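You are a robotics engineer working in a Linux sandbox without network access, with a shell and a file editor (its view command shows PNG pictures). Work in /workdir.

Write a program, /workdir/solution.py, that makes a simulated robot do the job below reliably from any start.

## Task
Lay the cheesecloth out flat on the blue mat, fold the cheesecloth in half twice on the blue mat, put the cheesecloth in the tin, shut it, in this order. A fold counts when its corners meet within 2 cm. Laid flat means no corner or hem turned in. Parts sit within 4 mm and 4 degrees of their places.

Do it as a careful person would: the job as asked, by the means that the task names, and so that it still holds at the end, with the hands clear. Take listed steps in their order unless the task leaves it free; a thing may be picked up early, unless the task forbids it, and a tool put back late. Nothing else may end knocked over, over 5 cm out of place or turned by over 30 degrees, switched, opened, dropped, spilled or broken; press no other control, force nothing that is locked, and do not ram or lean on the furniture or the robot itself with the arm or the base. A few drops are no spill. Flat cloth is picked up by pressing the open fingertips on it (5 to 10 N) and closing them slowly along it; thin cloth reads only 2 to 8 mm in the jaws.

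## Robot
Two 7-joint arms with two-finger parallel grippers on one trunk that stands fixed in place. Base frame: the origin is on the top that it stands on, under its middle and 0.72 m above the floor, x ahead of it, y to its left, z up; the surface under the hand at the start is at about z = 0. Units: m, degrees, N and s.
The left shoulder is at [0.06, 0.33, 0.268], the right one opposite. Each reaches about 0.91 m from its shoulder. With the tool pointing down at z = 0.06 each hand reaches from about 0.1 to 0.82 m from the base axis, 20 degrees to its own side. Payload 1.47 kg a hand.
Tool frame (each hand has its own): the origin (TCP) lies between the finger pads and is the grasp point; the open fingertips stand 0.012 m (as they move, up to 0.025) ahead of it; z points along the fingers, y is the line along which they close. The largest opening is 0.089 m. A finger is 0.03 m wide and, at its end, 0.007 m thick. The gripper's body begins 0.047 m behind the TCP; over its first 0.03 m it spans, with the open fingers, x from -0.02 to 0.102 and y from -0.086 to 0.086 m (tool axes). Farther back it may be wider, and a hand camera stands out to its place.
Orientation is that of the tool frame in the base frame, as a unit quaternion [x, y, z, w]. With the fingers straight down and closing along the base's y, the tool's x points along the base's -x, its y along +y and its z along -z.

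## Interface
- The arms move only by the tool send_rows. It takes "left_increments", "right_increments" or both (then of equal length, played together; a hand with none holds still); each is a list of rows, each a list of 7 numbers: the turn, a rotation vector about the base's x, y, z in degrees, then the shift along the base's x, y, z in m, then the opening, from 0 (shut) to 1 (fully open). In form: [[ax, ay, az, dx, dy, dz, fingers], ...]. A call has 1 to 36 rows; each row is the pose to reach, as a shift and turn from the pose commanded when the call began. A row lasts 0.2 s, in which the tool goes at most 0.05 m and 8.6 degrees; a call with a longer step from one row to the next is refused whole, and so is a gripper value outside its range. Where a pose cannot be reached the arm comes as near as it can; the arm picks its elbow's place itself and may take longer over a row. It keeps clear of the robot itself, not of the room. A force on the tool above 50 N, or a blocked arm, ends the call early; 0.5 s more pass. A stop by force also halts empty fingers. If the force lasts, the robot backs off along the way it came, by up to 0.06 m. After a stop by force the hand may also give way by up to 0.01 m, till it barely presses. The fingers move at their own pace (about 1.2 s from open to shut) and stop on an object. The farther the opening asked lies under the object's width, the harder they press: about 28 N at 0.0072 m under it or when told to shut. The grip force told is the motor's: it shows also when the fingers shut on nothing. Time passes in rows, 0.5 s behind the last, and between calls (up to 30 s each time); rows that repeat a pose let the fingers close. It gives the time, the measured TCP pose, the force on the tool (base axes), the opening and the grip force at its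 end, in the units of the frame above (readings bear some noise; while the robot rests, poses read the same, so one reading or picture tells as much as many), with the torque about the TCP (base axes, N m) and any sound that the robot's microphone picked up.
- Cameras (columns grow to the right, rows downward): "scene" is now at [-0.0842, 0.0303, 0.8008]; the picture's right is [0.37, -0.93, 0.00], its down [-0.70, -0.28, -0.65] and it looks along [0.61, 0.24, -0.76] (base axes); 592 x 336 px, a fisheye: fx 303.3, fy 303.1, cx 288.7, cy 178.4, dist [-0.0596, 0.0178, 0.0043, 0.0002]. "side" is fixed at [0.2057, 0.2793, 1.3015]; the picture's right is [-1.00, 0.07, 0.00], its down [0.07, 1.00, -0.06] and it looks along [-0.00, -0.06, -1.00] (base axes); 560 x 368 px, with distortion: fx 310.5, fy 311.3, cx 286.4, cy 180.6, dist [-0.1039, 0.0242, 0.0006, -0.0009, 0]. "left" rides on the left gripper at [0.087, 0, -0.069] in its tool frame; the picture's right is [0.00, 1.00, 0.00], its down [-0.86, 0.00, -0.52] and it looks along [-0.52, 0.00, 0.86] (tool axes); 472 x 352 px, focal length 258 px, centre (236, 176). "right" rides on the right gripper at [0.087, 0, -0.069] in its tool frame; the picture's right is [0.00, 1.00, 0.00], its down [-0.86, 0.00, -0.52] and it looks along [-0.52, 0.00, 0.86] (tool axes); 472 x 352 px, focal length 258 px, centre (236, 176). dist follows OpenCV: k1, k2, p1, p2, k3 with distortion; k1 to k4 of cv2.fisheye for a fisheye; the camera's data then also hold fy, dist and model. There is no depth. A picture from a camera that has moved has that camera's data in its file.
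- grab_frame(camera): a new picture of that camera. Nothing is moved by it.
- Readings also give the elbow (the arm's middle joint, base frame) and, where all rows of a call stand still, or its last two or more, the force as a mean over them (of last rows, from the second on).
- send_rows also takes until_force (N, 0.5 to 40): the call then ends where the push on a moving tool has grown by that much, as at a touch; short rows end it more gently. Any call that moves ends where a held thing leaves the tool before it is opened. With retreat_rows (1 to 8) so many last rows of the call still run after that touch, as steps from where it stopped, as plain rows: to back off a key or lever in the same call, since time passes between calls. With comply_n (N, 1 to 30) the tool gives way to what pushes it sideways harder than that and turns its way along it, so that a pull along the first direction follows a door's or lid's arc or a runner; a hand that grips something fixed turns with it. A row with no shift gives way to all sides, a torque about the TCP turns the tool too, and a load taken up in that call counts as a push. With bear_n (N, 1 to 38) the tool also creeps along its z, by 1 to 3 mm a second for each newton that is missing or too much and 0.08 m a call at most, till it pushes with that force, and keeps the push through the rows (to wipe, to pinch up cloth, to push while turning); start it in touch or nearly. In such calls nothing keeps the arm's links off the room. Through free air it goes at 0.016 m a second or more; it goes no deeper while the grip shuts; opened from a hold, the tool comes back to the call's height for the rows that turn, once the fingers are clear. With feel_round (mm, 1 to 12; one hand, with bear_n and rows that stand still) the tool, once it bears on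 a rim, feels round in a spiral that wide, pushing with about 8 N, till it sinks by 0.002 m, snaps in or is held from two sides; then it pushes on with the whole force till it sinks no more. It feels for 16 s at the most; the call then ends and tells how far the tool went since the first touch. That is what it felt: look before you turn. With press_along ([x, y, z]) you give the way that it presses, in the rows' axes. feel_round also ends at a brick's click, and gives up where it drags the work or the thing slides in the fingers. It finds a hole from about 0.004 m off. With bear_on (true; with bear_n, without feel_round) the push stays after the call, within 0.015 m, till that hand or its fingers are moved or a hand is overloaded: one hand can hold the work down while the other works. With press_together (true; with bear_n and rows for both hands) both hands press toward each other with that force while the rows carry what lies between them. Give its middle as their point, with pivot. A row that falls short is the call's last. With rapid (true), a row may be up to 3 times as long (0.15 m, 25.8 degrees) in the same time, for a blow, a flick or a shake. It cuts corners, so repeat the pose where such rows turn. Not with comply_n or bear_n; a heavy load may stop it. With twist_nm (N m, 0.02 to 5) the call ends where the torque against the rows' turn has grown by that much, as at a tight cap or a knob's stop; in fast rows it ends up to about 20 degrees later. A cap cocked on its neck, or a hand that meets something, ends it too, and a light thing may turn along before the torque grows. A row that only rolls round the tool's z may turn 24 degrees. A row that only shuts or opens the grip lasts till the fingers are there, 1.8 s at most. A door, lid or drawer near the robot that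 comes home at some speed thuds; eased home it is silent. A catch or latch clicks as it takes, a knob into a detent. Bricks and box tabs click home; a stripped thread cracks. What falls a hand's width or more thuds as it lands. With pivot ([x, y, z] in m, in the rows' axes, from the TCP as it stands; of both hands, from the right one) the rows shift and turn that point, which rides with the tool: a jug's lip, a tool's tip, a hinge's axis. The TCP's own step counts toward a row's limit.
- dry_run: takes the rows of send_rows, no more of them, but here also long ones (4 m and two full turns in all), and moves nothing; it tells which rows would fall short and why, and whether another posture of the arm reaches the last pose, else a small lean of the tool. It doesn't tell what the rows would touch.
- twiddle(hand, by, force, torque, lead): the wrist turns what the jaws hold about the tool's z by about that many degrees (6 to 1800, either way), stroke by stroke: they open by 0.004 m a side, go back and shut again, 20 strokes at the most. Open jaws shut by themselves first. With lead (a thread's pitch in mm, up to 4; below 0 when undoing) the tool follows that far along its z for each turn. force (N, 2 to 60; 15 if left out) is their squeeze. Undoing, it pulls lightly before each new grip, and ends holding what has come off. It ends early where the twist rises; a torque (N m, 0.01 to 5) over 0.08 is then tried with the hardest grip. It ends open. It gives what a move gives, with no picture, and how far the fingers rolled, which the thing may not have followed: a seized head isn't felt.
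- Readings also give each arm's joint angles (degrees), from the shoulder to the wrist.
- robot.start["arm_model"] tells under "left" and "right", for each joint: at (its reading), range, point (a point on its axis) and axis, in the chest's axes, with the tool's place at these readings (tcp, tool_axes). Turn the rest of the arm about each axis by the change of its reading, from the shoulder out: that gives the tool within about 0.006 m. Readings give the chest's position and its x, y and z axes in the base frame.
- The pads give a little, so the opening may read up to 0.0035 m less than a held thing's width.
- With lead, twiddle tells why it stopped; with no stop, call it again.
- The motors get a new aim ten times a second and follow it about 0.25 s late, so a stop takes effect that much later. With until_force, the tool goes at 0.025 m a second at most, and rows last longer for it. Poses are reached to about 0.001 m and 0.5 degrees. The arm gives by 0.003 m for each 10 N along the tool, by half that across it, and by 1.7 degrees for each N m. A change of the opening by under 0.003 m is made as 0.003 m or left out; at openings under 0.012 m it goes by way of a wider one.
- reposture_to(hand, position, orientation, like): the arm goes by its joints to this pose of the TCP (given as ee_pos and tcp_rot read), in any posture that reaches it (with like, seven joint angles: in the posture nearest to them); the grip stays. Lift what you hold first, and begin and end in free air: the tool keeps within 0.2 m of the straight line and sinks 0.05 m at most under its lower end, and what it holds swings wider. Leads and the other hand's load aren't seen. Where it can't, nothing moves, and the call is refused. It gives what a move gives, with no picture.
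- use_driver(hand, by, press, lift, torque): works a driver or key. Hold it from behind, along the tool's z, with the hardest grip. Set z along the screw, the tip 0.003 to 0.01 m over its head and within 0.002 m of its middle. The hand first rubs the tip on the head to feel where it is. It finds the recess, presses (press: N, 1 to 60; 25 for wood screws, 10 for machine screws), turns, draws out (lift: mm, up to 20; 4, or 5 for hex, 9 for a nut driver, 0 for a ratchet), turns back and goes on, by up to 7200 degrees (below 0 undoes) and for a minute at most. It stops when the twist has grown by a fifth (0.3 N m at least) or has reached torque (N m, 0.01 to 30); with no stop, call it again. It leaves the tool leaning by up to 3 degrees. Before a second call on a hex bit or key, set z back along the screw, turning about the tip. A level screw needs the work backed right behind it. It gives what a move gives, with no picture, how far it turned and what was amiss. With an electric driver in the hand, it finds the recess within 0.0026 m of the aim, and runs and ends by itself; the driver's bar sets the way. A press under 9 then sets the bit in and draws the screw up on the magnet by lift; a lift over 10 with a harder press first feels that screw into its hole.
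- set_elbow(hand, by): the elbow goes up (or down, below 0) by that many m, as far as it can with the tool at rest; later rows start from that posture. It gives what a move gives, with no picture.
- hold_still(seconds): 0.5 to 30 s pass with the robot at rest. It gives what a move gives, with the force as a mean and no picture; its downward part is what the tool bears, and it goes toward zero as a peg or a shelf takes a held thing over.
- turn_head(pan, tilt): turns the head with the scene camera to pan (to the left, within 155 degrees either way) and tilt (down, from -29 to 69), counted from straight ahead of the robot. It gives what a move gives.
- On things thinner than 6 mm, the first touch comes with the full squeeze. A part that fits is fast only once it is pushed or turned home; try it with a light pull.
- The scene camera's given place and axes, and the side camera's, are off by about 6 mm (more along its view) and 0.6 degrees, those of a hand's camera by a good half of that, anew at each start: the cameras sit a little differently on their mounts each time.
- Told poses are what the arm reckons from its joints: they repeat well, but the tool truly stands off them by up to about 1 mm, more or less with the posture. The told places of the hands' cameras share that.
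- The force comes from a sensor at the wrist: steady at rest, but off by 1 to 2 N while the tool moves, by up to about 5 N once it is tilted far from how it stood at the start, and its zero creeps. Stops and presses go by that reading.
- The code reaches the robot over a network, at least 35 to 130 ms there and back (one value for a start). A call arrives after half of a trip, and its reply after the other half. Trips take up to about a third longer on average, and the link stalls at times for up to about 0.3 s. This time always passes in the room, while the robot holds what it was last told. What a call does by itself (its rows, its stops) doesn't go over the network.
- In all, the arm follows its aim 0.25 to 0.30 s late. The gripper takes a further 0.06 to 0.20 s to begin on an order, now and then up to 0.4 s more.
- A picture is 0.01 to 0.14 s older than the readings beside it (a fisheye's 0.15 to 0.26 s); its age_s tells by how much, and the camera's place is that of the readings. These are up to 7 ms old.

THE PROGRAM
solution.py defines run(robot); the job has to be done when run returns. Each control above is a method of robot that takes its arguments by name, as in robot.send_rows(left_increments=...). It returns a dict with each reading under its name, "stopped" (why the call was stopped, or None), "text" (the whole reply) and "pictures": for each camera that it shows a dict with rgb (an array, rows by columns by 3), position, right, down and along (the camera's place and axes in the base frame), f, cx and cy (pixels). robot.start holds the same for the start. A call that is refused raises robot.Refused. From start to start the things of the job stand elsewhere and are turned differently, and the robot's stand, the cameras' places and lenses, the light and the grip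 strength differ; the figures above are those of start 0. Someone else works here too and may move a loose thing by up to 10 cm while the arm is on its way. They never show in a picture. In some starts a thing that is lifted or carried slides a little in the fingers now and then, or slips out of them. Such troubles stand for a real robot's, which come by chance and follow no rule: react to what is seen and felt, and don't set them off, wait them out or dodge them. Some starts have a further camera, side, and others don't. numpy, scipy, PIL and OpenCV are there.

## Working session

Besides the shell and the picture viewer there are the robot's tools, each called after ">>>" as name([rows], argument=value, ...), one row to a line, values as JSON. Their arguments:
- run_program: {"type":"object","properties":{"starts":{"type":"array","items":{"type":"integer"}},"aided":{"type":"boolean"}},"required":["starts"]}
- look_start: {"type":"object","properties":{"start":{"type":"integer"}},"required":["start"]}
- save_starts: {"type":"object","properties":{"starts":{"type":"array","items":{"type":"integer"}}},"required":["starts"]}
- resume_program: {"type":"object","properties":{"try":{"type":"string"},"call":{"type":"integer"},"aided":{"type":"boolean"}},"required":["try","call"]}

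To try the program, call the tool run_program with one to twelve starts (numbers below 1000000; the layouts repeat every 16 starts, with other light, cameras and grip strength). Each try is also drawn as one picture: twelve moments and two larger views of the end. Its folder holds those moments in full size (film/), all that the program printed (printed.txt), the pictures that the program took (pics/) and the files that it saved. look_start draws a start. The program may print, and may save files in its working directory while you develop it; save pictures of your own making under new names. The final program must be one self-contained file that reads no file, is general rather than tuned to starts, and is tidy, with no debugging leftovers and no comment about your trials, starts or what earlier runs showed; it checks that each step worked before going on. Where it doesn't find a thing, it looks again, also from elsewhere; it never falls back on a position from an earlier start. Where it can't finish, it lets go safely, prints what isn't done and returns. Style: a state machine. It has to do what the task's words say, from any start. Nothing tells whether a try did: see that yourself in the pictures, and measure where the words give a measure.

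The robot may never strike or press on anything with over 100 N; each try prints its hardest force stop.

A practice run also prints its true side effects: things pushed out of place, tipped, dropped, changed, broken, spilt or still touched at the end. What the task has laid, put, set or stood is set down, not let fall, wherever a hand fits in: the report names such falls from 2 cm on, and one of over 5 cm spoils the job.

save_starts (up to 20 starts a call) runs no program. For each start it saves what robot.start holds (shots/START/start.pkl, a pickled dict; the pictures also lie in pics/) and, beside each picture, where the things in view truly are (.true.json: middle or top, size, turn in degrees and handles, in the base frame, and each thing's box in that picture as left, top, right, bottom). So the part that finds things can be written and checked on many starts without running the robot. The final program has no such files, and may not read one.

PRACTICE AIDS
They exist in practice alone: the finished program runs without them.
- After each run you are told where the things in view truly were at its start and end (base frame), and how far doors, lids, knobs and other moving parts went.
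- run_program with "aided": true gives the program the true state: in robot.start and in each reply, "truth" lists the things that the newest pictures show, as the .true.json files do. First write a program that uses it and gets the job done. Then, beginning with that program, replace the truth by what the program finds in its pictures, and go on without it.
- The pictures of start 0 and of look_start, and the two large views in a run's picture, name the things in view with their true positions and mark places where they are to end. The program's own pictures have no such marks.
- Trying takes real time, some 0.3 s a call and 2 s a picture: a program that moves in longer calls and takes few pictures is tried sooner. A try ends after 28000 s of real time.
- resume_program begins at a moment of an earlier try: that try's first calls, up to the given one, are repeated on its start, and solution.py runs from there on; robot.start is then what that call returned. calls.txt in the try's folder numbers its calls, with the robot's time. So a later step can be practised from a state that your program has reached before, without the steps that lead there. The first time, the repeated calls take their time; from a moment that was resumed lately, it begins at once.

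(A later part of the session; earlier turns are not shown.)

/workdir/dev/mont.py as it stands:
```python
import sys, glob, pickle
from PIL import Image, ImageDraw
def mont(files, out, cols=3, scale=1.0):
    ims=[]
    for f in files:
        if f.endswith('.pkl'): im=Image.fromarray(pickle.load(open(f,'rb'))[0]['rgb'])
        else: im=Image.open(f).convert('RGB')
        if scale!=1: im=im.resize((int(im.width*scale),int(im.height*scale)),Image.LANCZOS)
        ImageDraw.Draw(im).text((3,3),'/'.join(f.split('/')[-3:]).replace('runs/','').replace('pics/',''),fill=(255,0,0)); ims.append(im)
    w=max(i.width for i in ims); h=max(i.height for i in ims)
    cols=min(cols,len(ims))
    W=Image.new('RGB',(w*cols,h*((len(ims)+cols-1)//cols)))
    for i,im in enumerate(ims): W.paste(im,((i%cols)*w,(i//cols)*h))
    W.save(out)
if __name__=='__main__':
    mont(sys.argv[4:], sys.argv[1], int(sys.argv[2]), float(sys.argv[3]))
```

```bash
cd /workdir; python3 dev/seq.py runs/030_*; for s in 142 144 146 148; do echo == $s; sed -n '/== fold_twice/,$p' runs/030_start$s/log.txt | grep -v "room\|tin (\|note" | cut -c1-190 | head -48; done
```

```text
030_start142 
   H@21 p28 d T p32 s343 hv S p28 L@46 s213 [12:open 0.99] F1@58 p28/28 s279 [13:5,7] F2@75 sc92 sc64 [17:23] ST@94 sc41 !a layer was missed! [23:18] ST@110 sc43 cs [30:11] lid@130 shut
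030_start143 
   H@21 p20 d T p27 s331 d T p27 s361 hv S p32 L@60 s213 [13:open 1.0] F1@71 p27/27 s280 [14:5,10] F2@88 sc32 sc20 [18:28] !the cloth does not lie as it! 
   H@110 p44 d T p40 s282 d T p27 s287 d T p27 s334 d T p72 s317 d T p27 s317 !no two opposite corners were! !lay the cloth out flat, fold!
030_start144 
   H@21 p28 d T p28 s364 hv S p24 L@46 s213 [12:open 1.0] F1@56 p28/28 s281 [13:5,9] F2@74 sc80 sc60 [17:17] ST@93 sc48 cs [24:16] !the packet does not lie fold! 
   H@121 p0 !the heap was missed! !lay the cloth out flat, fold!
030_start146 
   H@21 p29 d T p32 s335 d T p29 s337 d T p29 s360 hv S p29 L@73 s212 [14:open 0.99] F1@84 p29/29 s283 [15:7,12] F2@101 sc43 sc43 [19:28] ST@120 sc40 !a layer was missed! [25:14] ST@136 sc43 cs [32:11] lid@156 shut
030_start148 
   H@21 p29 d T p29 s352 hv S p29 L@46 s212 [12:open 1.0] F1@56 p24/29 s278 [13:6,10] F2@74 sc55 sc44 [17:14] ST@93 sc44 !a layer was missed! [23:11] ST@109 sc44 cs [30:11] lid@130 shut
030_start150 
   H@23 p29 d T p24 !the right arm cannot go stra! 
   H@44 p72 d T p36 s335 d T p24 s329 d T p19 s360 hv S p29 L@99 s181 !the hands do not hold the en! !lay the cloth out flat, fold!
== 142
170.7 == fold_twice (stage 2; call 75)
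177.9 pic 14 fold_twice own [[0.456, 0.273, 0.004], [0.46, 0.27, 0.006], [0.464, -0.022, 0.007], [0.457, -0.024, 0.004]] open 0.51 top 0.016
     B([0.3818 0.1024] yaw 89.6 0.2520 x 0.1662 top 0.0000) fill 0.697 sight 0.51 sides [0.176 0.251 0.163 0.173]
     scoop 0.0092 left [0.449  0.0112 0.0044]
     scoop 0.0064 right [0.3411 0.0135 0.0079]
185.2 pic 15 fold_twice own [[0.464, 0.264, 0.004], [0.469, 0.26, 0.006], [0.46, 0.05, 0.076], [0.456, 0.054, 0.049]] open 0.38 top 0.076
     B([0.3855 0.1628] yaw 89.1 0.2442 x 0.1664 top 0.0000) fill 0.662 sight 0.55 sides [0.173 0.146 0.179 0.175]
187.8 pic 16 fold_twice own [[0.464, 0.264, 0.004], [0.468, 0.26, 0.006], [0.463, 0.186, 0.096], [0.457, 0.166, 0.066]] open 0.27 top 0.096
     B([0.387  0.1895] yaw 90.0 0.1670 x 0.1640 top 0.0000) fill 0.618 sight 0.64 sides [0.157 0.165 0.135 0.149]
196.4 == assess (stage 3; call 90)
203.0 pic 17 assess own [[0.467, 0.263, 0.004], [0.471, 0.259, 0.005], [0.469, 0.263, 0.01], [0.469, 0.24, 0.012]] open 0.26 top 0.023
     B([0.3889 0.1949] yaw 175.3 0.1582 x 0.1525 top 0.0000) fill 0.959 sight 1.00 sides [0.151 0.143 0.148 0.147]
203.0 == stow (stage 3; call 94)
205.5 pic 18 stow own [[0.467, 0.263, 0.004], [0.471, 0.259, 0.005], [0.469, 0.263, 0.01], [0.469, 0.24, 0.012]] open 0.26 top 0.023
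208.6 pic 19 stow own [[0.467, 0.263, 0.004], [0.471, 0.259, 0.005], [0.469, 0.263, 0.01], [0.469, 0.24, 0.012]] open 0.26 top 0.023
     B([0.3874 0.196 ] yaw 175.0 0.1616 x 0.1555 top 0.0000) fill 0.856 sight 0.60 sides [0.154 0.115 0.141 0.15 ]
     scoop 0.0041 left [0.4436 0.2344 0.0056]
214.7 pic 20 stow own [[0.46, 0.261, 0.004], [0.41, 0.207, 0.055], [0.408, 0.21, 0.06], [0.414, 0.205, 0.081]] open 0.26 top 0.081
     B([0.3915 0.1973] yaw 175.8 0.1590 x 0.1525 top 0.0000) fill 0.770 sight 0.68 sides [0.143 0.108 0.137 0.139]
217.0 pic 21 land own [[0.467, 0.26, 0.004], [0.447, 0.234, 0.013], [0.445, 0.236, 0.018], [0.451, 0.231, 0.039]] open 0.25 top 0.039
218.9 pic 22 freed own [[0.468, 0.261, 0.004], [0.463, 0.245, 0.006], [0.468, 0.255, 0.013], [0.468, 0.243, 0.032]] open 0.26 top 0.032
PRINT stow: a layer was missed
218.9 == recover (stage 3; call 107)
220.3 == assess (stage 3; call 108)
222.3 pic 23 assess own [[0.468, 0.261, 0.004], [0.463, 0.245, 0.006], [0.468, 0.255, 0.013], [0.468, 0.243, 0.032]] open 0.26 top 0.032
     B([0.3934 0.1969] yaw 174.3 0.1595 x 0.1516 top 0.0000) fill 0.939 sight 1.00 sides [0.145 0.142 0.145 0.144]
222.3 == stow (stage 3; call 110)
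224.8 pic 24 stow own [[0.468, 0.261, 0.004], [0.463, 0.245, 0.006], [0.468, 0.255, 0.013], [0.468, 0.243, 0.032]] open 0.26 top 0.032
227.2 pic 25 stow own [[0.468, 0.261, 0.004], [0.463, 0.245, 0.006], [0.468, 0.255, 0.013], [0.468, 0.243, 0.032]] open 0.26 top 0.032
     B([0.3917 0.1974] yaw 175.2 0.1622 x 0.1545 top 0.0000) fill 0.834 sight 0.65 sides [0.15  0.118 0.149 0.132]
     scoop 0.0043 left [0.4428 0.2301 0.0052]
233.7 pic 26 stow own [[0.406, 0.209, 0.057], [0.413, 0.201, 0.06], [0.408, 0.208, 0.066], [0.414, 0.203, 0.087]] open 0.19 top 0.087
     B([0.3939 0.1756] yaw 177.6 0.1570 x 0.1073 top 0.0000) fill 0.786 sight 0.71 sides [0.143 0.099 0.15  0.045]
240.2 pic 27 stow own [[0.332, 0.423, 0.26], [0.34, 0.415, 0.262], [0.335, 0.421, 0.269], [0.343, 0.416, 0.29]] open 0.11 top 0.29
245.6 pic 28 land own [[0.454, 0.545, 0.018], [0.461, 0.537, 0.021], [0.455, 0.543, 0.028], [0.46, 0.536, 0.049]] open 0.25 top 0.049
247.5 pic 29 freed own [[0.47, 0.561, 0.018], [0.476, 0.555, 0.018], [0.472, 0.56, 0.028], [0.471, 0.547, 0.046]] open 0.26 top 0.046
248.9 == check_stowed (stage 3; call 126)
252.3 pic 30 check_stowed own [[0.482, 0.573, 0.005], [0.485, 0.569, 0.006], [0.484, 0.572, 0.011], [0.486, 0.563, 0.024]] open 0.27 top 0.024
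252.3 pic 31 check_stowed own [[0.482, 0.573, 0.005], [0.485, 0.569, 0.006], [0.484, 0.572, 0.011], [0.486, 0.563, 0.024]] open 0.27 top 0.024
     B([0.4188 0.5039] yaw 0.4 0.1481 x 0.1464 top 0.0000) fill 0.970 sight 1.00 sides [0.136 0.14  0.143 0.136]
252.3 == take_lid (stage 4; call 130)
254.6 pic 32 take_lid lid [0.092, 0.561, 0.02] -90.0 0 tin [0.402, 0.49, 0.025] 90.0
     lid (B([0.0918 0.5614] yaw 91.0 0.0802 x 0.0156 top 0.0000), B([0.0925 0.5607] yaw 90.3 0.2240 x 0.2240 top 0.0171))
259.9 pic 33 take_lid lid [0.092, 0.561, 0.02] -90.0 0 tin [0.402, 0.49, 0.025] 90.0
265.4 == shut (stage 4; call 139)
     lid let go [0.402  0.4908 0.0568] (np.float64(-3.469446951953614e-18), np.float64(0.0))
274.9 == check_shut (stage 4; call 143)
278.3 pic 34 check_shut lid [0.403, 0.491, 0.058] -90.0 0 tin [0.402, 0.49, 0.025] 90.0
== 144
164.6 == fold_twice (stage 2; call 74)
171.2 pic 14 fold_twice own [[0.453, 0.328, 0.004], [0.461, 0.325, 0.004], [0.464, 0.031, 0.004], [0.459, 0.03, 0.004]] open 0.51 top 0.019
     B([0.382 0.157] yaw 90.0 0.2540 x 0.1700 top 0.0000) fill 0.714 sight 0.52 sides [0.183 0.252 0.161 0.174]
     scoop 0.008 left [0.4513 0.0661 0.0045]
     scoop 0.006 right [0.3388 0.0666 0.0079]
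177.4 pic 15 fold_twice own [[0.462, 0.322, 0.004], [0.469, 0.319, 0.004], [0.463, 0.11, 0.055], [0.458, 0.111, 0.049]] open 0.38 top 0.072
     B([0.3845 0.225 ] yaw 90.0 0.2460 x 0.1710 top 0.0000) fill 0.697 sight 0.59 sides [0.179 0.165 0.175 0.175]
180.1 pic 16 fold_twice own [[0.462, 0.322, 0.004], [0.469, 0.318, 0.004], [0.467, 0.238, 0.073], [0.461, 0.236, 0.067]] open 0.26 top 0.088
     B([0.385  0.2479] yaw 179.4 0.1715 x 0.1606 top 0.0000) fill 0.672 sight 0.66 sides [0.166 0.159 0.138 0.141]
188.8 == assess (stage 3; call 89)
194.9 pic 17 assess own [[0.462, 0.321, 0.004], [0.469, 0.318, 0.004], [0.472, 0.314, 0.019], [0.469, 0.305, 0.021]] open 0.26 top 0.023
     B([0.3919 0.2487] yaw 178.3 0.1582 x 0.1529 top 0.0000) fill 0.977 sight 1.00 sides [0.153 0.144 0.151 0.143]
194.9 == stow (stage 3; call 93)
197.1 pic 18 stow own [[0.462, 0.321, 0.004], [0.469, 0.318, 0.004], [0.472, 0.314, 0.019], [0.469, 0.305, 0.021]] open 0.26 top 0.023
199.5 pic 19 stow own [[0.462, 0.321, 0.004], [0.469, 0.318, 0.004], [0.472, 0.314, 0.019], [0.469, 0.305, 0.021]] open 0.26 top 0.023
     B([0.3875 0.2486] yaw 178.0 0.1673 x 0.1552 top 0.0000) fill 0.875 sight 0.62 sides [0.159 0.12  0.163 0.141]
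     scoop 0.0048 left [0.4425 0.292  0.0058]
205.5 pic 20 stow own [[0.405, 0.268, 0.053], [0.411, 0.263, 0.053], [0.416, 0.262, 0.081], [0.416, 0.26, 0.084]] open 0.2 top 0.084
     B([0.3899 0.2332] yaw 175.9 0.1640 x 0.1128 top 0.0000) fill 0.785 sight 0.71 sides [0.154 0.105 0.148 0.062]
211.9 pic 21 stow own [[0.328, 0.475, 0.255], [0.333, 0.47, 0.255], [0.336, 0.467, 0.283], [0.337, 0.464, 0.285]] open 0.12 top 0.285
217.3 pic 22 land own [[0.45, 0.597, 0.013], [0.455, 0.591, 0.013], [0.458, 0.588, 0.041], [0.458, 0.586, 0.044]] open 0.25 top 0.044
219.2 pic 23 freed own [[0.466, 0.609, 0.016], [0.473, 0.61, 0.009], [0.478, 0.602, 0.032], [0.478, 0.599, 0.03]] open 0.26 top 0.032
220.5 == check_stowed (stage 3; call 109)
222.4 pic 24 check_stowed own [[0.466, 0.61, 0.016], [0.474, 0.611, 0.009], [0.481, 0.607, 0.029], [0.479, 0.6, 0.029]] open 0.26 top 0.029
222.4 pic 25 check_stowed own [[0.466, 0.61, 0.016], [0.474, 0.611, 0.009], [0.481, 0.607, 0.029], [0.479, 0.6, 0.029]] open 0.26 top 0.029
     B([0.404  0.5734] yaw 84.4 0.1855 x 0.1502 top 0.0000) fill 0.817 sight 1.00 sides [0.151 0.165 0.142 0.133]
PRINT check_stowed: the packet does not lie folded in the tin
222.4 == recover (stage 0; call 112)
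222.4 == assess (stage 0; call 112)
228.6 pic 26 assess own [[0.466, 0.61, 0.016], [0.474, 0.611, 0.009], [0.481, 0.607, 0.029], [0.479, 0.6, 0.029]] open 0.26 top 0.029
     no cloth
230.6 pic 27 assess own [[0.466, 0.61, 0.016], [0.474, 0.611, 0.009], [0.481, 0.607, 0.029], [0.479, 0.6, 0.029]] open 0.26 top 0.029
     no cloth
233.3 pic 28 assess own [[0.466, 0.61, 0.016], [0.474, 0.611, 0.009], [0.481, 0.607, 0.029], [0.479, 0.6, 0.029]] open 0.26 top 0.029
     B([ 0.393 -0.472] yaw 0.0 0.1380 x 0.0520 top 0.0000) fill 0.908 sight 0.98 sides [0.13  0.051 0.123 0.037]
     C([ 0.3309 -0.446 ] ang 101 out 130 run 42,97 sc 0.70)
     C([ 0.4251 -0.4461] ang 81 out 41 run 97,18 sc 0.41)
     C([ 0.4637 -0.4574] ang 83 out 35 run 22,39 sc 0.35)
235.7 pic 29 assess own [[0.466, 0.61, 0.016], [0.474, 0.611, 0.009], [0.481, 0.607, 0.029], [0.479, 0.6, 0.029]] open 0.26 top 0.029
     B([ 0.3935 -0.475 ] yaw 180.0 0.3090 x 0.0500 top 0.0000) fill 0.932 sight 0.93 sides [0.306 0.042 0.296 0.045]
     C([ 0.2501 -0.5   ] ang 105 out -127 run 317,49 sc 0.50)
     C([ 0.2384 -0.4566] ang 71 out 141 run 49,42 sc 0.34)
235.7 == take_heap (stage 0; call 121)
     pinch {'right': 0.0}
PRINT take_heap: the heap was missed
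246.7 == give_up (stage 0; call 126)
PRINT Not done: lay the cloth out flat, fold it once, fold it again, put it in the tin, shut the tin
PRINT ['give_up'] 658
== 146
232.4 == fold_twice (stage 2; call 101)
238.5 pic 16 fold_twice own [[0.445, 0.379, 0.005], [0.457, 0.377, 0.007], [0.458, 0.079, 0.004], [0.452, 0.082, 0.004]] open 0.5 top 0.019
     B([0.3737 0.2055] yaw 89.7 0.2523 x 0.1707 top 0.0000) fill 0.694 sight 0.50 sides [0.184 0.248 0.166 0.17 ]
     scoop 0.0043 left [0.4444 0.1157 0.0046]
     scoop 0.0043 right [0.3312 0.1176 0.0074]
244.6 pic 17 fold_twice own [[0.452, 0.372, 0.005], [0.464, 0.37, 0.007], [0.457, 0.159, 0.054], [0.445, 0.16, 0.055]] open 0.39 top 0.074
     B([0.379  0.2725] yaw 90.0 0.2490 x 0.1740 top 0.0000) fill 0.664 sight 0.57 sides [0.184 0.159 0.177 0.17 ]
247.2 pic 18 fold_twice own [[0.452, 0.372, 0.006], [0.464, 0.369, 0.008], [0.46, 0.291, 0.072], [0.448, 0.292, 0.073]] open 0.27 top 0.09
     B([0.3775 0.2932] yaw 178.4 0.1794 x 0.1636 top 0.0000) fill 0.660 sight 0.64 sides [0.166 0.156 0.171 0.148]
256.4 == assess (stage 3; call 116)
261.9 pic 19 assess own [[0.45, 0.408, 0.004], [0.462, 0.405, 0.007], [0.464, 0.399, 0.022], [0.455, 0.38, 0.021]] open 0.27 top 0.029
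     B([0.3845 0.3345] yaw 0.0 0.1610 x 0.1570 top 0.0000) fill 0.965 sight 1.00 sides [0.154 0.148 0.155 0.141]
261.9 == stow (stage 3; call 120)
265.0 pic 20 stow own [[0.45, 0.408, 0.004], [0.462, 0.405, 0.007], [0.464, 0.399, 0.022], [0.455, 0.38, 0.021]] open 0.27 top 0.029
269.6 pic 21 stow own [[0.45, 0.408, 0.004], [0.462, 0.405, 0.007], [0.464, 0.399, 0.022], [0.455, 0.38, 0.021]] open 0.27 top 0.029
     B([0.381 0.333] yaw 0.0 0.1680 x 0.1620 top 0.0000) fill 0.870 sight 0.61 sides [0.161 0.13  0.147 0.146]
     scoop 0.004 left [0.4349 0.3799 0.0057]
275.5 pic 22 stow own [[0.448, 0.402, 0.012], [0.407, 0.346, 0.065], [0.405, 0.352, 0.084], [0.405, 0.349, 0.083]] open 0.25 top 0.084
     B([0.3846 0.3318] yaw 3.6 0.1634 x 0.1525 top 0.0000) fill 0.778 sight 0.67 sides [0.143 0.121 0.156 0.125]
277.6 pic 23 land own [[0.451, 0.404, 0.014], [0.443, 0.377, 0.024], [0.44, 0.383, 0.043], [0.44, 0.381, 0.042]] open 0.25 top 0.043
279.5 pic 24 freed own [[0.453, 0.407, 0.013], [0.464, 0.399, 0.01], [0.464, 0.401, 0.03], [0.461, 0.395, 0.027]] open 0.25 top 0.03
PRINT stow: a layer was missed
279.5 == recover (stage 3; call 133)
280.7 == assess (stage 3; call 134)
282.5 pic 25 assess own [[0.453, 0.407, 0.013], [0.464, 0.399, 0.01], [0.464, 0.401, 0.03], [0.461, 0.395, 0.027]] open 0.25 top 0.03
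     B([0.3921 0.3375] yaw 91.3 0.1581 x 0.1571 top 0.0000) fill 0.969 sight 1.00 sides [0.147 0.149 0.153 0.141]
282.5 == stow (stage 3; call 136)
285.4 pic 26 stow own [[0.453, 0.407, 0.013], [0.464, 0.399, 0.01], [0.464, 0.401, 0.03], [0.461, 0.395, 0.027]] open 0.25 top 0.03
288.6 pic 27 stow own [[0.453, 0.407, 0.013], [0.464, 0.399, 0.01], [0.464, 0.401, 0.03], [0.461, 0.395, 0.027]] open 0.25 top 0.03
     B([0.388  0.3377] yaw 0.8 0.1667 x 0.1610 top 0.0000) fill 0.864 sight 0.64 sides [0.15  0.129 0.141 0.147]
     scoop 0.0043 left [0.4354 0.3804 0.0059]
294.4 pic 28 stow own [[0.402, 0.352, 0.059], [0.412, 0.344, 0.065], [0.408, 0.352, 0.085], [0.411, 0.347, 0.086]] open 0.19 top 0.086
     B([0.389  0.3225] yaw 0.0 0.1620 x 0.1270 top 0.0000) fill 0.733 sight 0.69 sides [0.156 0.113 0.136 0.06 ]
300.6 pic 29 stow own [[0.28, 0.521, 0.26], [0.289, 0.512, 0.266], [0.283, 0.518, 0.287], [0.285, 0.513, 0.287]] open 0.11 top 0.287
305.9 pic 30 land own [[0.401, 0.643, 0.019], [0.41, 0.634, 0.025], [0.404, 0.64, 0.046], [0.407, 0.634, 0.046]] open 0.25 top 0.046
307.7 pic 31 freed own [[0.419, 0.66, 0.023], [0.428, 0.65, 0.025], [0.423, 0.651, 0.045], [0.423, 0.648, 0.038]] open 0.26 top 0.045
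309.1 == check_stowed (stage 3; call 152)
312.7 pic 32 check_stowed own [[0.427, 0.666, 0.005], [0.432, 0.659, 0.015], [0.43, 0.662, 0.034], [0.429, 0.655, 0.027]] open 0.27 top 0.034
312.7 pic 33 check_stowed own [[0.427, 0.666, 0.005], [0.432, 0.659, 0.015], [0.43, 0.662, 0.034], [0.429, 0.655, 0.027]] open 0.27 top 0.034
     B([0.3653 0.5965] yaw 90.0 0.1530 x 0.1470 top 0.0000) fill 0.961 sight 1.00 sides [0.138 0.139 0.142 0.137]
312.7 == take_lid (stage 4; call 156)
315.3 pic 34 take_lid lid [0.025, 0.634, 0.02] 78.0 0 tin [0.352, 0.59, 0.025] 90.0
     lid (B([0.0243 0.6337] yaw 78.2 0.0812 x 0.0164 top 0.0000), B([0.0253 0.6338] yaw 78.2 0.2240 x 0.2240 top 0.0199))
316.9 pic 35 take_lid lid [0.025, 0.634, 0.02] 78.0 0 tin [0.352, 0.59, 0.025] 90.0
     lid (B([0.0245 0.6343] yaw 77.7 0.0808 x 0.0156 top 0.0000), B([0.0248 0.6333] yaw 78.1 0.2240 x 0.2240 top 0.0198))
321.8 pic 36 take_lid lid [0.025, 0.634, 0.02] 78.0 0 tin [0.352, 0.59, 0.025] 90.0
327.4 == shut (stage 4; call 167)
     lid let go [0.3508 0.5895 0.0573] (np.float64(-0.0001999000338885129), np.float64(0.0))
== 148
165.2 == fold_twice (stage 2; call 74)
171.4 pic 14 fold_twice own [[0.452, 0.378, 0.004], [0.454, 0.368, 0.016], [0.463, 0.079, 0.005], [0.457, 0.079, 0.004]] open 0.51 top 0.019
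     B([0.3802 0.2104] yaw 89.7 0.2645 x 0.1716 top 0.0000) fill 0.699 sight 0.51 sides [0.188 0.26  0.166 0.18 ]
     scoop 0.0055 left [0.4508 0.115  0.0039]
     scoop 0.0044 right [0.3381 0.1161 0.0078]
177.6 pic 15 fold_twice own [[0.462, 0.374, 0.004], [0.463, 0.364, 0.016], [0.463, 0.158, 0.055], [0.456, 0.158, 0.048]] open 0.38 top 0.072
     B([0.3839 0.2792] yaw 88.8 0.2522 x 0.1725 top 0.0000) fill 0.692 sight 0.60 sides [0.184 0.171 0.178 0.174]
180.2 pic 16 fold_twice own [[0.462, 0.374, 0.004], [0.463, 0.364, 0.016], [0.464, 0.287, 0.073], [0.457, 0.285, 0.067]] open 0.27 top 0.089
     B([0.3847 0.2959] yaw 88.2 0.1754 x 0.1713 top 0.0000) fill 0.663 sight 0.66 sides [0.157 0.173 0.149 0.154]
188.8 == assess (stage 3; call 89)
194.7 pic 17 assess own [[0.463, 0.373, 0.004], [0.467, 0.366, 0.014], [0.474, 0.367, 0.019], [0.469, 0.36, 0.02]] open 0.26 top 0.023
     B([0.391  0.3026] yaw 176.8 0.1584 x 0.1535 top 0.0000) fill 0.973 sight 1.00 sides [0.154 0.144 0.152 0.144]
194.7 == stow (stage 3; call 93)
197.0 pic 18 stow own [[0.463, 0.373, 0.004], [0.467, 0.366, 0.014], [0.474, 0.367, 0.019], [0.469, 0.36, 0.02]] open 0.26 top 0.023
200.3 pic 19 stow own [[0.463, 0.373, 0.004], [0.467, 0.366, 0.014], [0.474, 0.367, 0.019], [0.469, 0.36, 0.02]] open 0.26 top 0.023
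     B([0.3871 0.3018] yaw 176.3 0.1673 x 0.1553 top 0.0000) fill 0.857 sight 0.58 sides [0.158 0.115 0.146 0.146]
     scoop 0.0044 left [0.4436 0.3444 0.0054]
206.9 pic 20 stow own [[0.465, 0.368, 0.004], [0.412, 0.316, 0.064], [0.416, 0.314, 0.081], [0.414, 0.315, 0.084]] open 0.25 top 0.084
     B([0.3907 0.3075] yaw 175.1 0.1640 x 0.1546 top 0.0000) fill 0.740 sight 0.68 sides [0.149 0.098 0.138 0.142]
209.0 pic 21 land own [[0.47, 0.368, 0.004], [0.448, 0.345, 0.023], [0.452, 0.343, 0.04], [0.449, 0.343, 0.043]] open 0.25 top 0.043
210.9 pic 22 freed own [[0.469, 0.369, 0.004], [0.467, 0.362, 0.011], [0.473, 0.362, 0.029], [0.471, 0.358, 0.03]] open 0.26 top 0.03
PRINT stow: a layer was missed
210.9 == recover (stage 3; call 106)
212.2 == assess (stage 3; call 107)
214.2 pic 23 assess own [[0.469, 0.369, 0.004], [0.467, 0.362, 0.011], [0.473, 0.362, 0.029], [0.471, 0.358, 0.03]] open 0.26 top 0.03
     B([0.3952 0.3074] yaw 173.1 0.1610 x 0.1529 top 0.0000) fill 0.945 sight 1.00 sides [0.144 0.146 0.15  0.141]
214.2 == stow (stage 3; call 109)
216.6 pic 24 stow own [[0.469, 0.369, 0.004], [0.467, 0.362, 0.011], [0.473, 0.362, 0.029], [0.471, 0.358, 0.03]] open 0.26 top 0.03
219.5 pic 25 stow own [[0.469, 0.369, 0.004], [0.467, 0.362, 0.011], [0.473, 0.362, 0.029], [0.471, 0.358, 0.03]] open 0.26 top 0.03
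     B([0.3908 0.3073] yaw 174.5 0.1660 x 0.1575 top 0.0000) fill 0.840 sight 0.64 sides [0.149 0.12  0.155 0.133]
     scoop 0.0044 left [0.444  0.34   0.0052]
225.5 pic 26 stow own [[0.404, 0.319, 0.053], [0.408, 0.316, 0.064], [0.411, 0.316, 0.086], [0.411, 0.314, 0.09]] open 0.2 top 0.09
     B([0.3882 0.2861] yaw 173.7 0.1618 x 0.1097 top 0.0000) fill 0.765 sight 0.74 sides [0.153 0.099 0.145 0.047]
231.9 pic 27 stow own [[0.328, 0.524, 0.256], [0.331, 0.52, 0.267], [0.331, 0.519, 0.289], [0.331, 0.516, 0.293]] open 0.11 top 0.293
237.3 pic 28 land own [[0.45, 0.647, 0.014], [0.453, 0.643, 0.026], [0.453, 0.642, 0.048], [0.453, 0.639, 0.052]] open 0.24 top 0.052
239.2 pic 29 freed own [[0.471, 0.667, 0.006], [0.468, 0.661, 0.023], [0.472, 0.658, 0.041], [0.474, 0.656, 0.041]] open 0.26 top 0.041
240.5 == check_stowed (stage 3; call 126)
243.8 pic 30 check_stowed own [[0.474, 0.673, 0.005], [0.475, 0.667, 0.014], [0.48, 0.669, 0.028], [0.481, 0.664, 0.028]] open 0.26 top 0.028
243.8 pic 31 check_stowed own [[0.474, 0.673, 0.005], [0.475, 0.667, 0.014], [0.48, 0.669, 0.028], [0.481, 0.664, 0.028]] open 0.26 top 0.028
     B([0.4148 0.6026] yaw 2.1 0.1486 x 0.1471 top 0.0000) fill 0.973 sight 1.00 sides [0.14  0.141 0.143 0.136]
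243.8 == take_lid (stage 4; call 130)
247.1 pic 32 take_lid lid [-0.012, 0.582, 0.02] 94.0 0 tin [0.402, 0.59, 0.025] 90.0
     lid (B([-0.0116  0.5822] yaw 93.6 0.0815 x 0.0216 top 0.0000), B([-0.0102  0.5835] yaw 93.6 0.2240 x 0.2240 top 0.0173))
249.8 pic 33 take_lid lid [-0.012, 0.582, 0.02] 94.0 0 tin None None
     lid (B([-0.0126  0.5839] yaw 93.5 0.0815 x 0.0157 top 0.0000), B([-0.0118  0.5831] yaw 93.6 0.2240 x 0.2240 top 0.0191))
255.0 pic 34 take_lid lid [-0.012, 0.582, 0.02] 94.0 0 tin [0.402, 0.59, 0.025] 90.0
261.0 == shut (stage 4; call 141)
     lid let go [0.4021 0.5919 0.0566] (np.float64(-0.00019994996046877184), np.float64(0.0))
```

```bash
cd /workdir; for v in 011 018; do echo "#### $v"; grep -n "def stow" -A26 src_$v/d_job.py; done; python3 dev/seq.py runs/018_* runs/02[01]_* 2>/dev/null | grep "ST@" | sed 's/.*F2@/F2@/' | cut -c1-150; grep -h "def stow" -A3 src/x[1235].py
```

```text
#### 011
#### 018
433:    def stow(self):
434-        """Takes the packet by its open left edge, so that no layer can shift, and lays it down in the tin."""
435-        body, fingers, scene, box = self.body, self.fingers, self.scene, self.cloth.box()
436-        tin = self.tin = scene.find_tin(self.tin)
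437-        out, drop = unit(wrap(box.yaw, 90) + 90), CLOTH_SIDE / 2 - PACKET_TAKE
438-        fingers.scoop('left', self.cloth.rim(box.middle, out), -out, PACKET_TAKE, 6)
439-        here = body.pose('left')
440-
441-        def over_tin(offset, z):
442-            ahead = unit(tin.yaw + 90)
443-            return {'left': body.eased('left', [*(tin.middle + ahead * offset), z], here.yaw + wrap(heading(ahead) - heading(out)), spare=0.4)}
444-
445-        fingers.carry({'left': body.eased('left', [*(here.tips[:2] - out * 0.05), drop + 0.09], here.yaw)}, speed=0.1)
446-        fingers.carry(over_tin(-0.07, drop + 0.09), speed=0.12, wait=3)
447-        scene.camera('left')
448-        fingers.carry(over_tin(-0.072, drop + 0.012), over_tin(-0.04, drop - 0.018), over_tin(0.02, 0.06),
449-                      over_tin(drop - 0.075, 0.016), speed=0.08, wait=1)
450-        fingers.let_go(['left'], 0.3, unit(tin.yaw + 90))
451-        return self.check_stowed
452-
453-    def check_stowed(self):
454-        scene = self.scene
455-        tin = self.tin = scene.find_tin(self.tin)
456-        cloth = scene.cloth_in_tin(scene.camera('left'), tin)
457-        inside = cloth and np.abs((cloth.edge - tin.middle) @ np.array([unit(tin.yaw), unit(tin.yaw + 90)]).T).max() < TIN_SIDE / 2
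458-        if not inside:
459-            self.stage = HEAP
F2@89 sc38 [20:13] ST@103 !a layer was left lying! [24:20] ST@118 sc35 cs [30:168] !the packet does not lie fold! 
F2@75 sc23 [18:18] ST@89 !a layer was left lying! [22:23] ST@104 sc36 cs [28:23] lid@124 shut
F2@95 sc25 [22:8] ST@109 sc47 cs [28:57] lid@129 shut
F2@160 sc27 [29:36] ST@174 sc36 cs [35:131] lid@194 shut
F2@83 sc29 [19:16] ST@97 !a layer was left lying! [23:29] ST@112 sc40 cs [29:24] lid@131 shut
F2@77 sc45 [19:101] ST@91 !a layer was left lying! [23:98] ST@105 sc48 cs [29:103] lid@124 !the handle was missed! cs [33:103] lid@139 shut !the lid i
F2@89 sc23 [20:134] ST@103 !a layer was left lying! [24:134] ST@118 !a layer was left lying! [28:131] ST@133 sc40 cs [34:139] lid@153 shut
F2@75 sc111 sc41 [22:160] ST@103 sc51 cs [29:185] !the packet does not lie fold! 
F2@174 sc47 sc74 [37:28] ST@202 sc47 cs [44:31] lid@223 shut
F2@75 sc96 sc60 [22:30] ST@103 sc44 cs [29:14] lid@124 shut !stopped in row 5 (left hand)! cs [34:14] lid@141 shut !the lid does not go down on ! !shu
F2@75 sc33 sc27 [22:30] ST@103 sc45 cs [29:28] lid@124 shut
def stow(job):
    b = job.body; c = job.cloth; w, u = job.w, job.u
    rel = c.edge - c.middle; band = np.abs(rel @ u) < 0.02
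    E1 = c.middle + w * (rel[band] @ w).min()
```

```bash
cd /workdir/dev; python3 mont.py /tmp/m1.png 3 1.0 ../runs/030_start142/p01[5-7]*.pkl ../runs/030_start148/p0{17,19,20,27,28,31}*.pkl ../runs/030_start144/p025*.pkl ../runs/030_start143/p018*.pkl ../runs/030_start146/p019*.pkl
```

```text
(no output)
```

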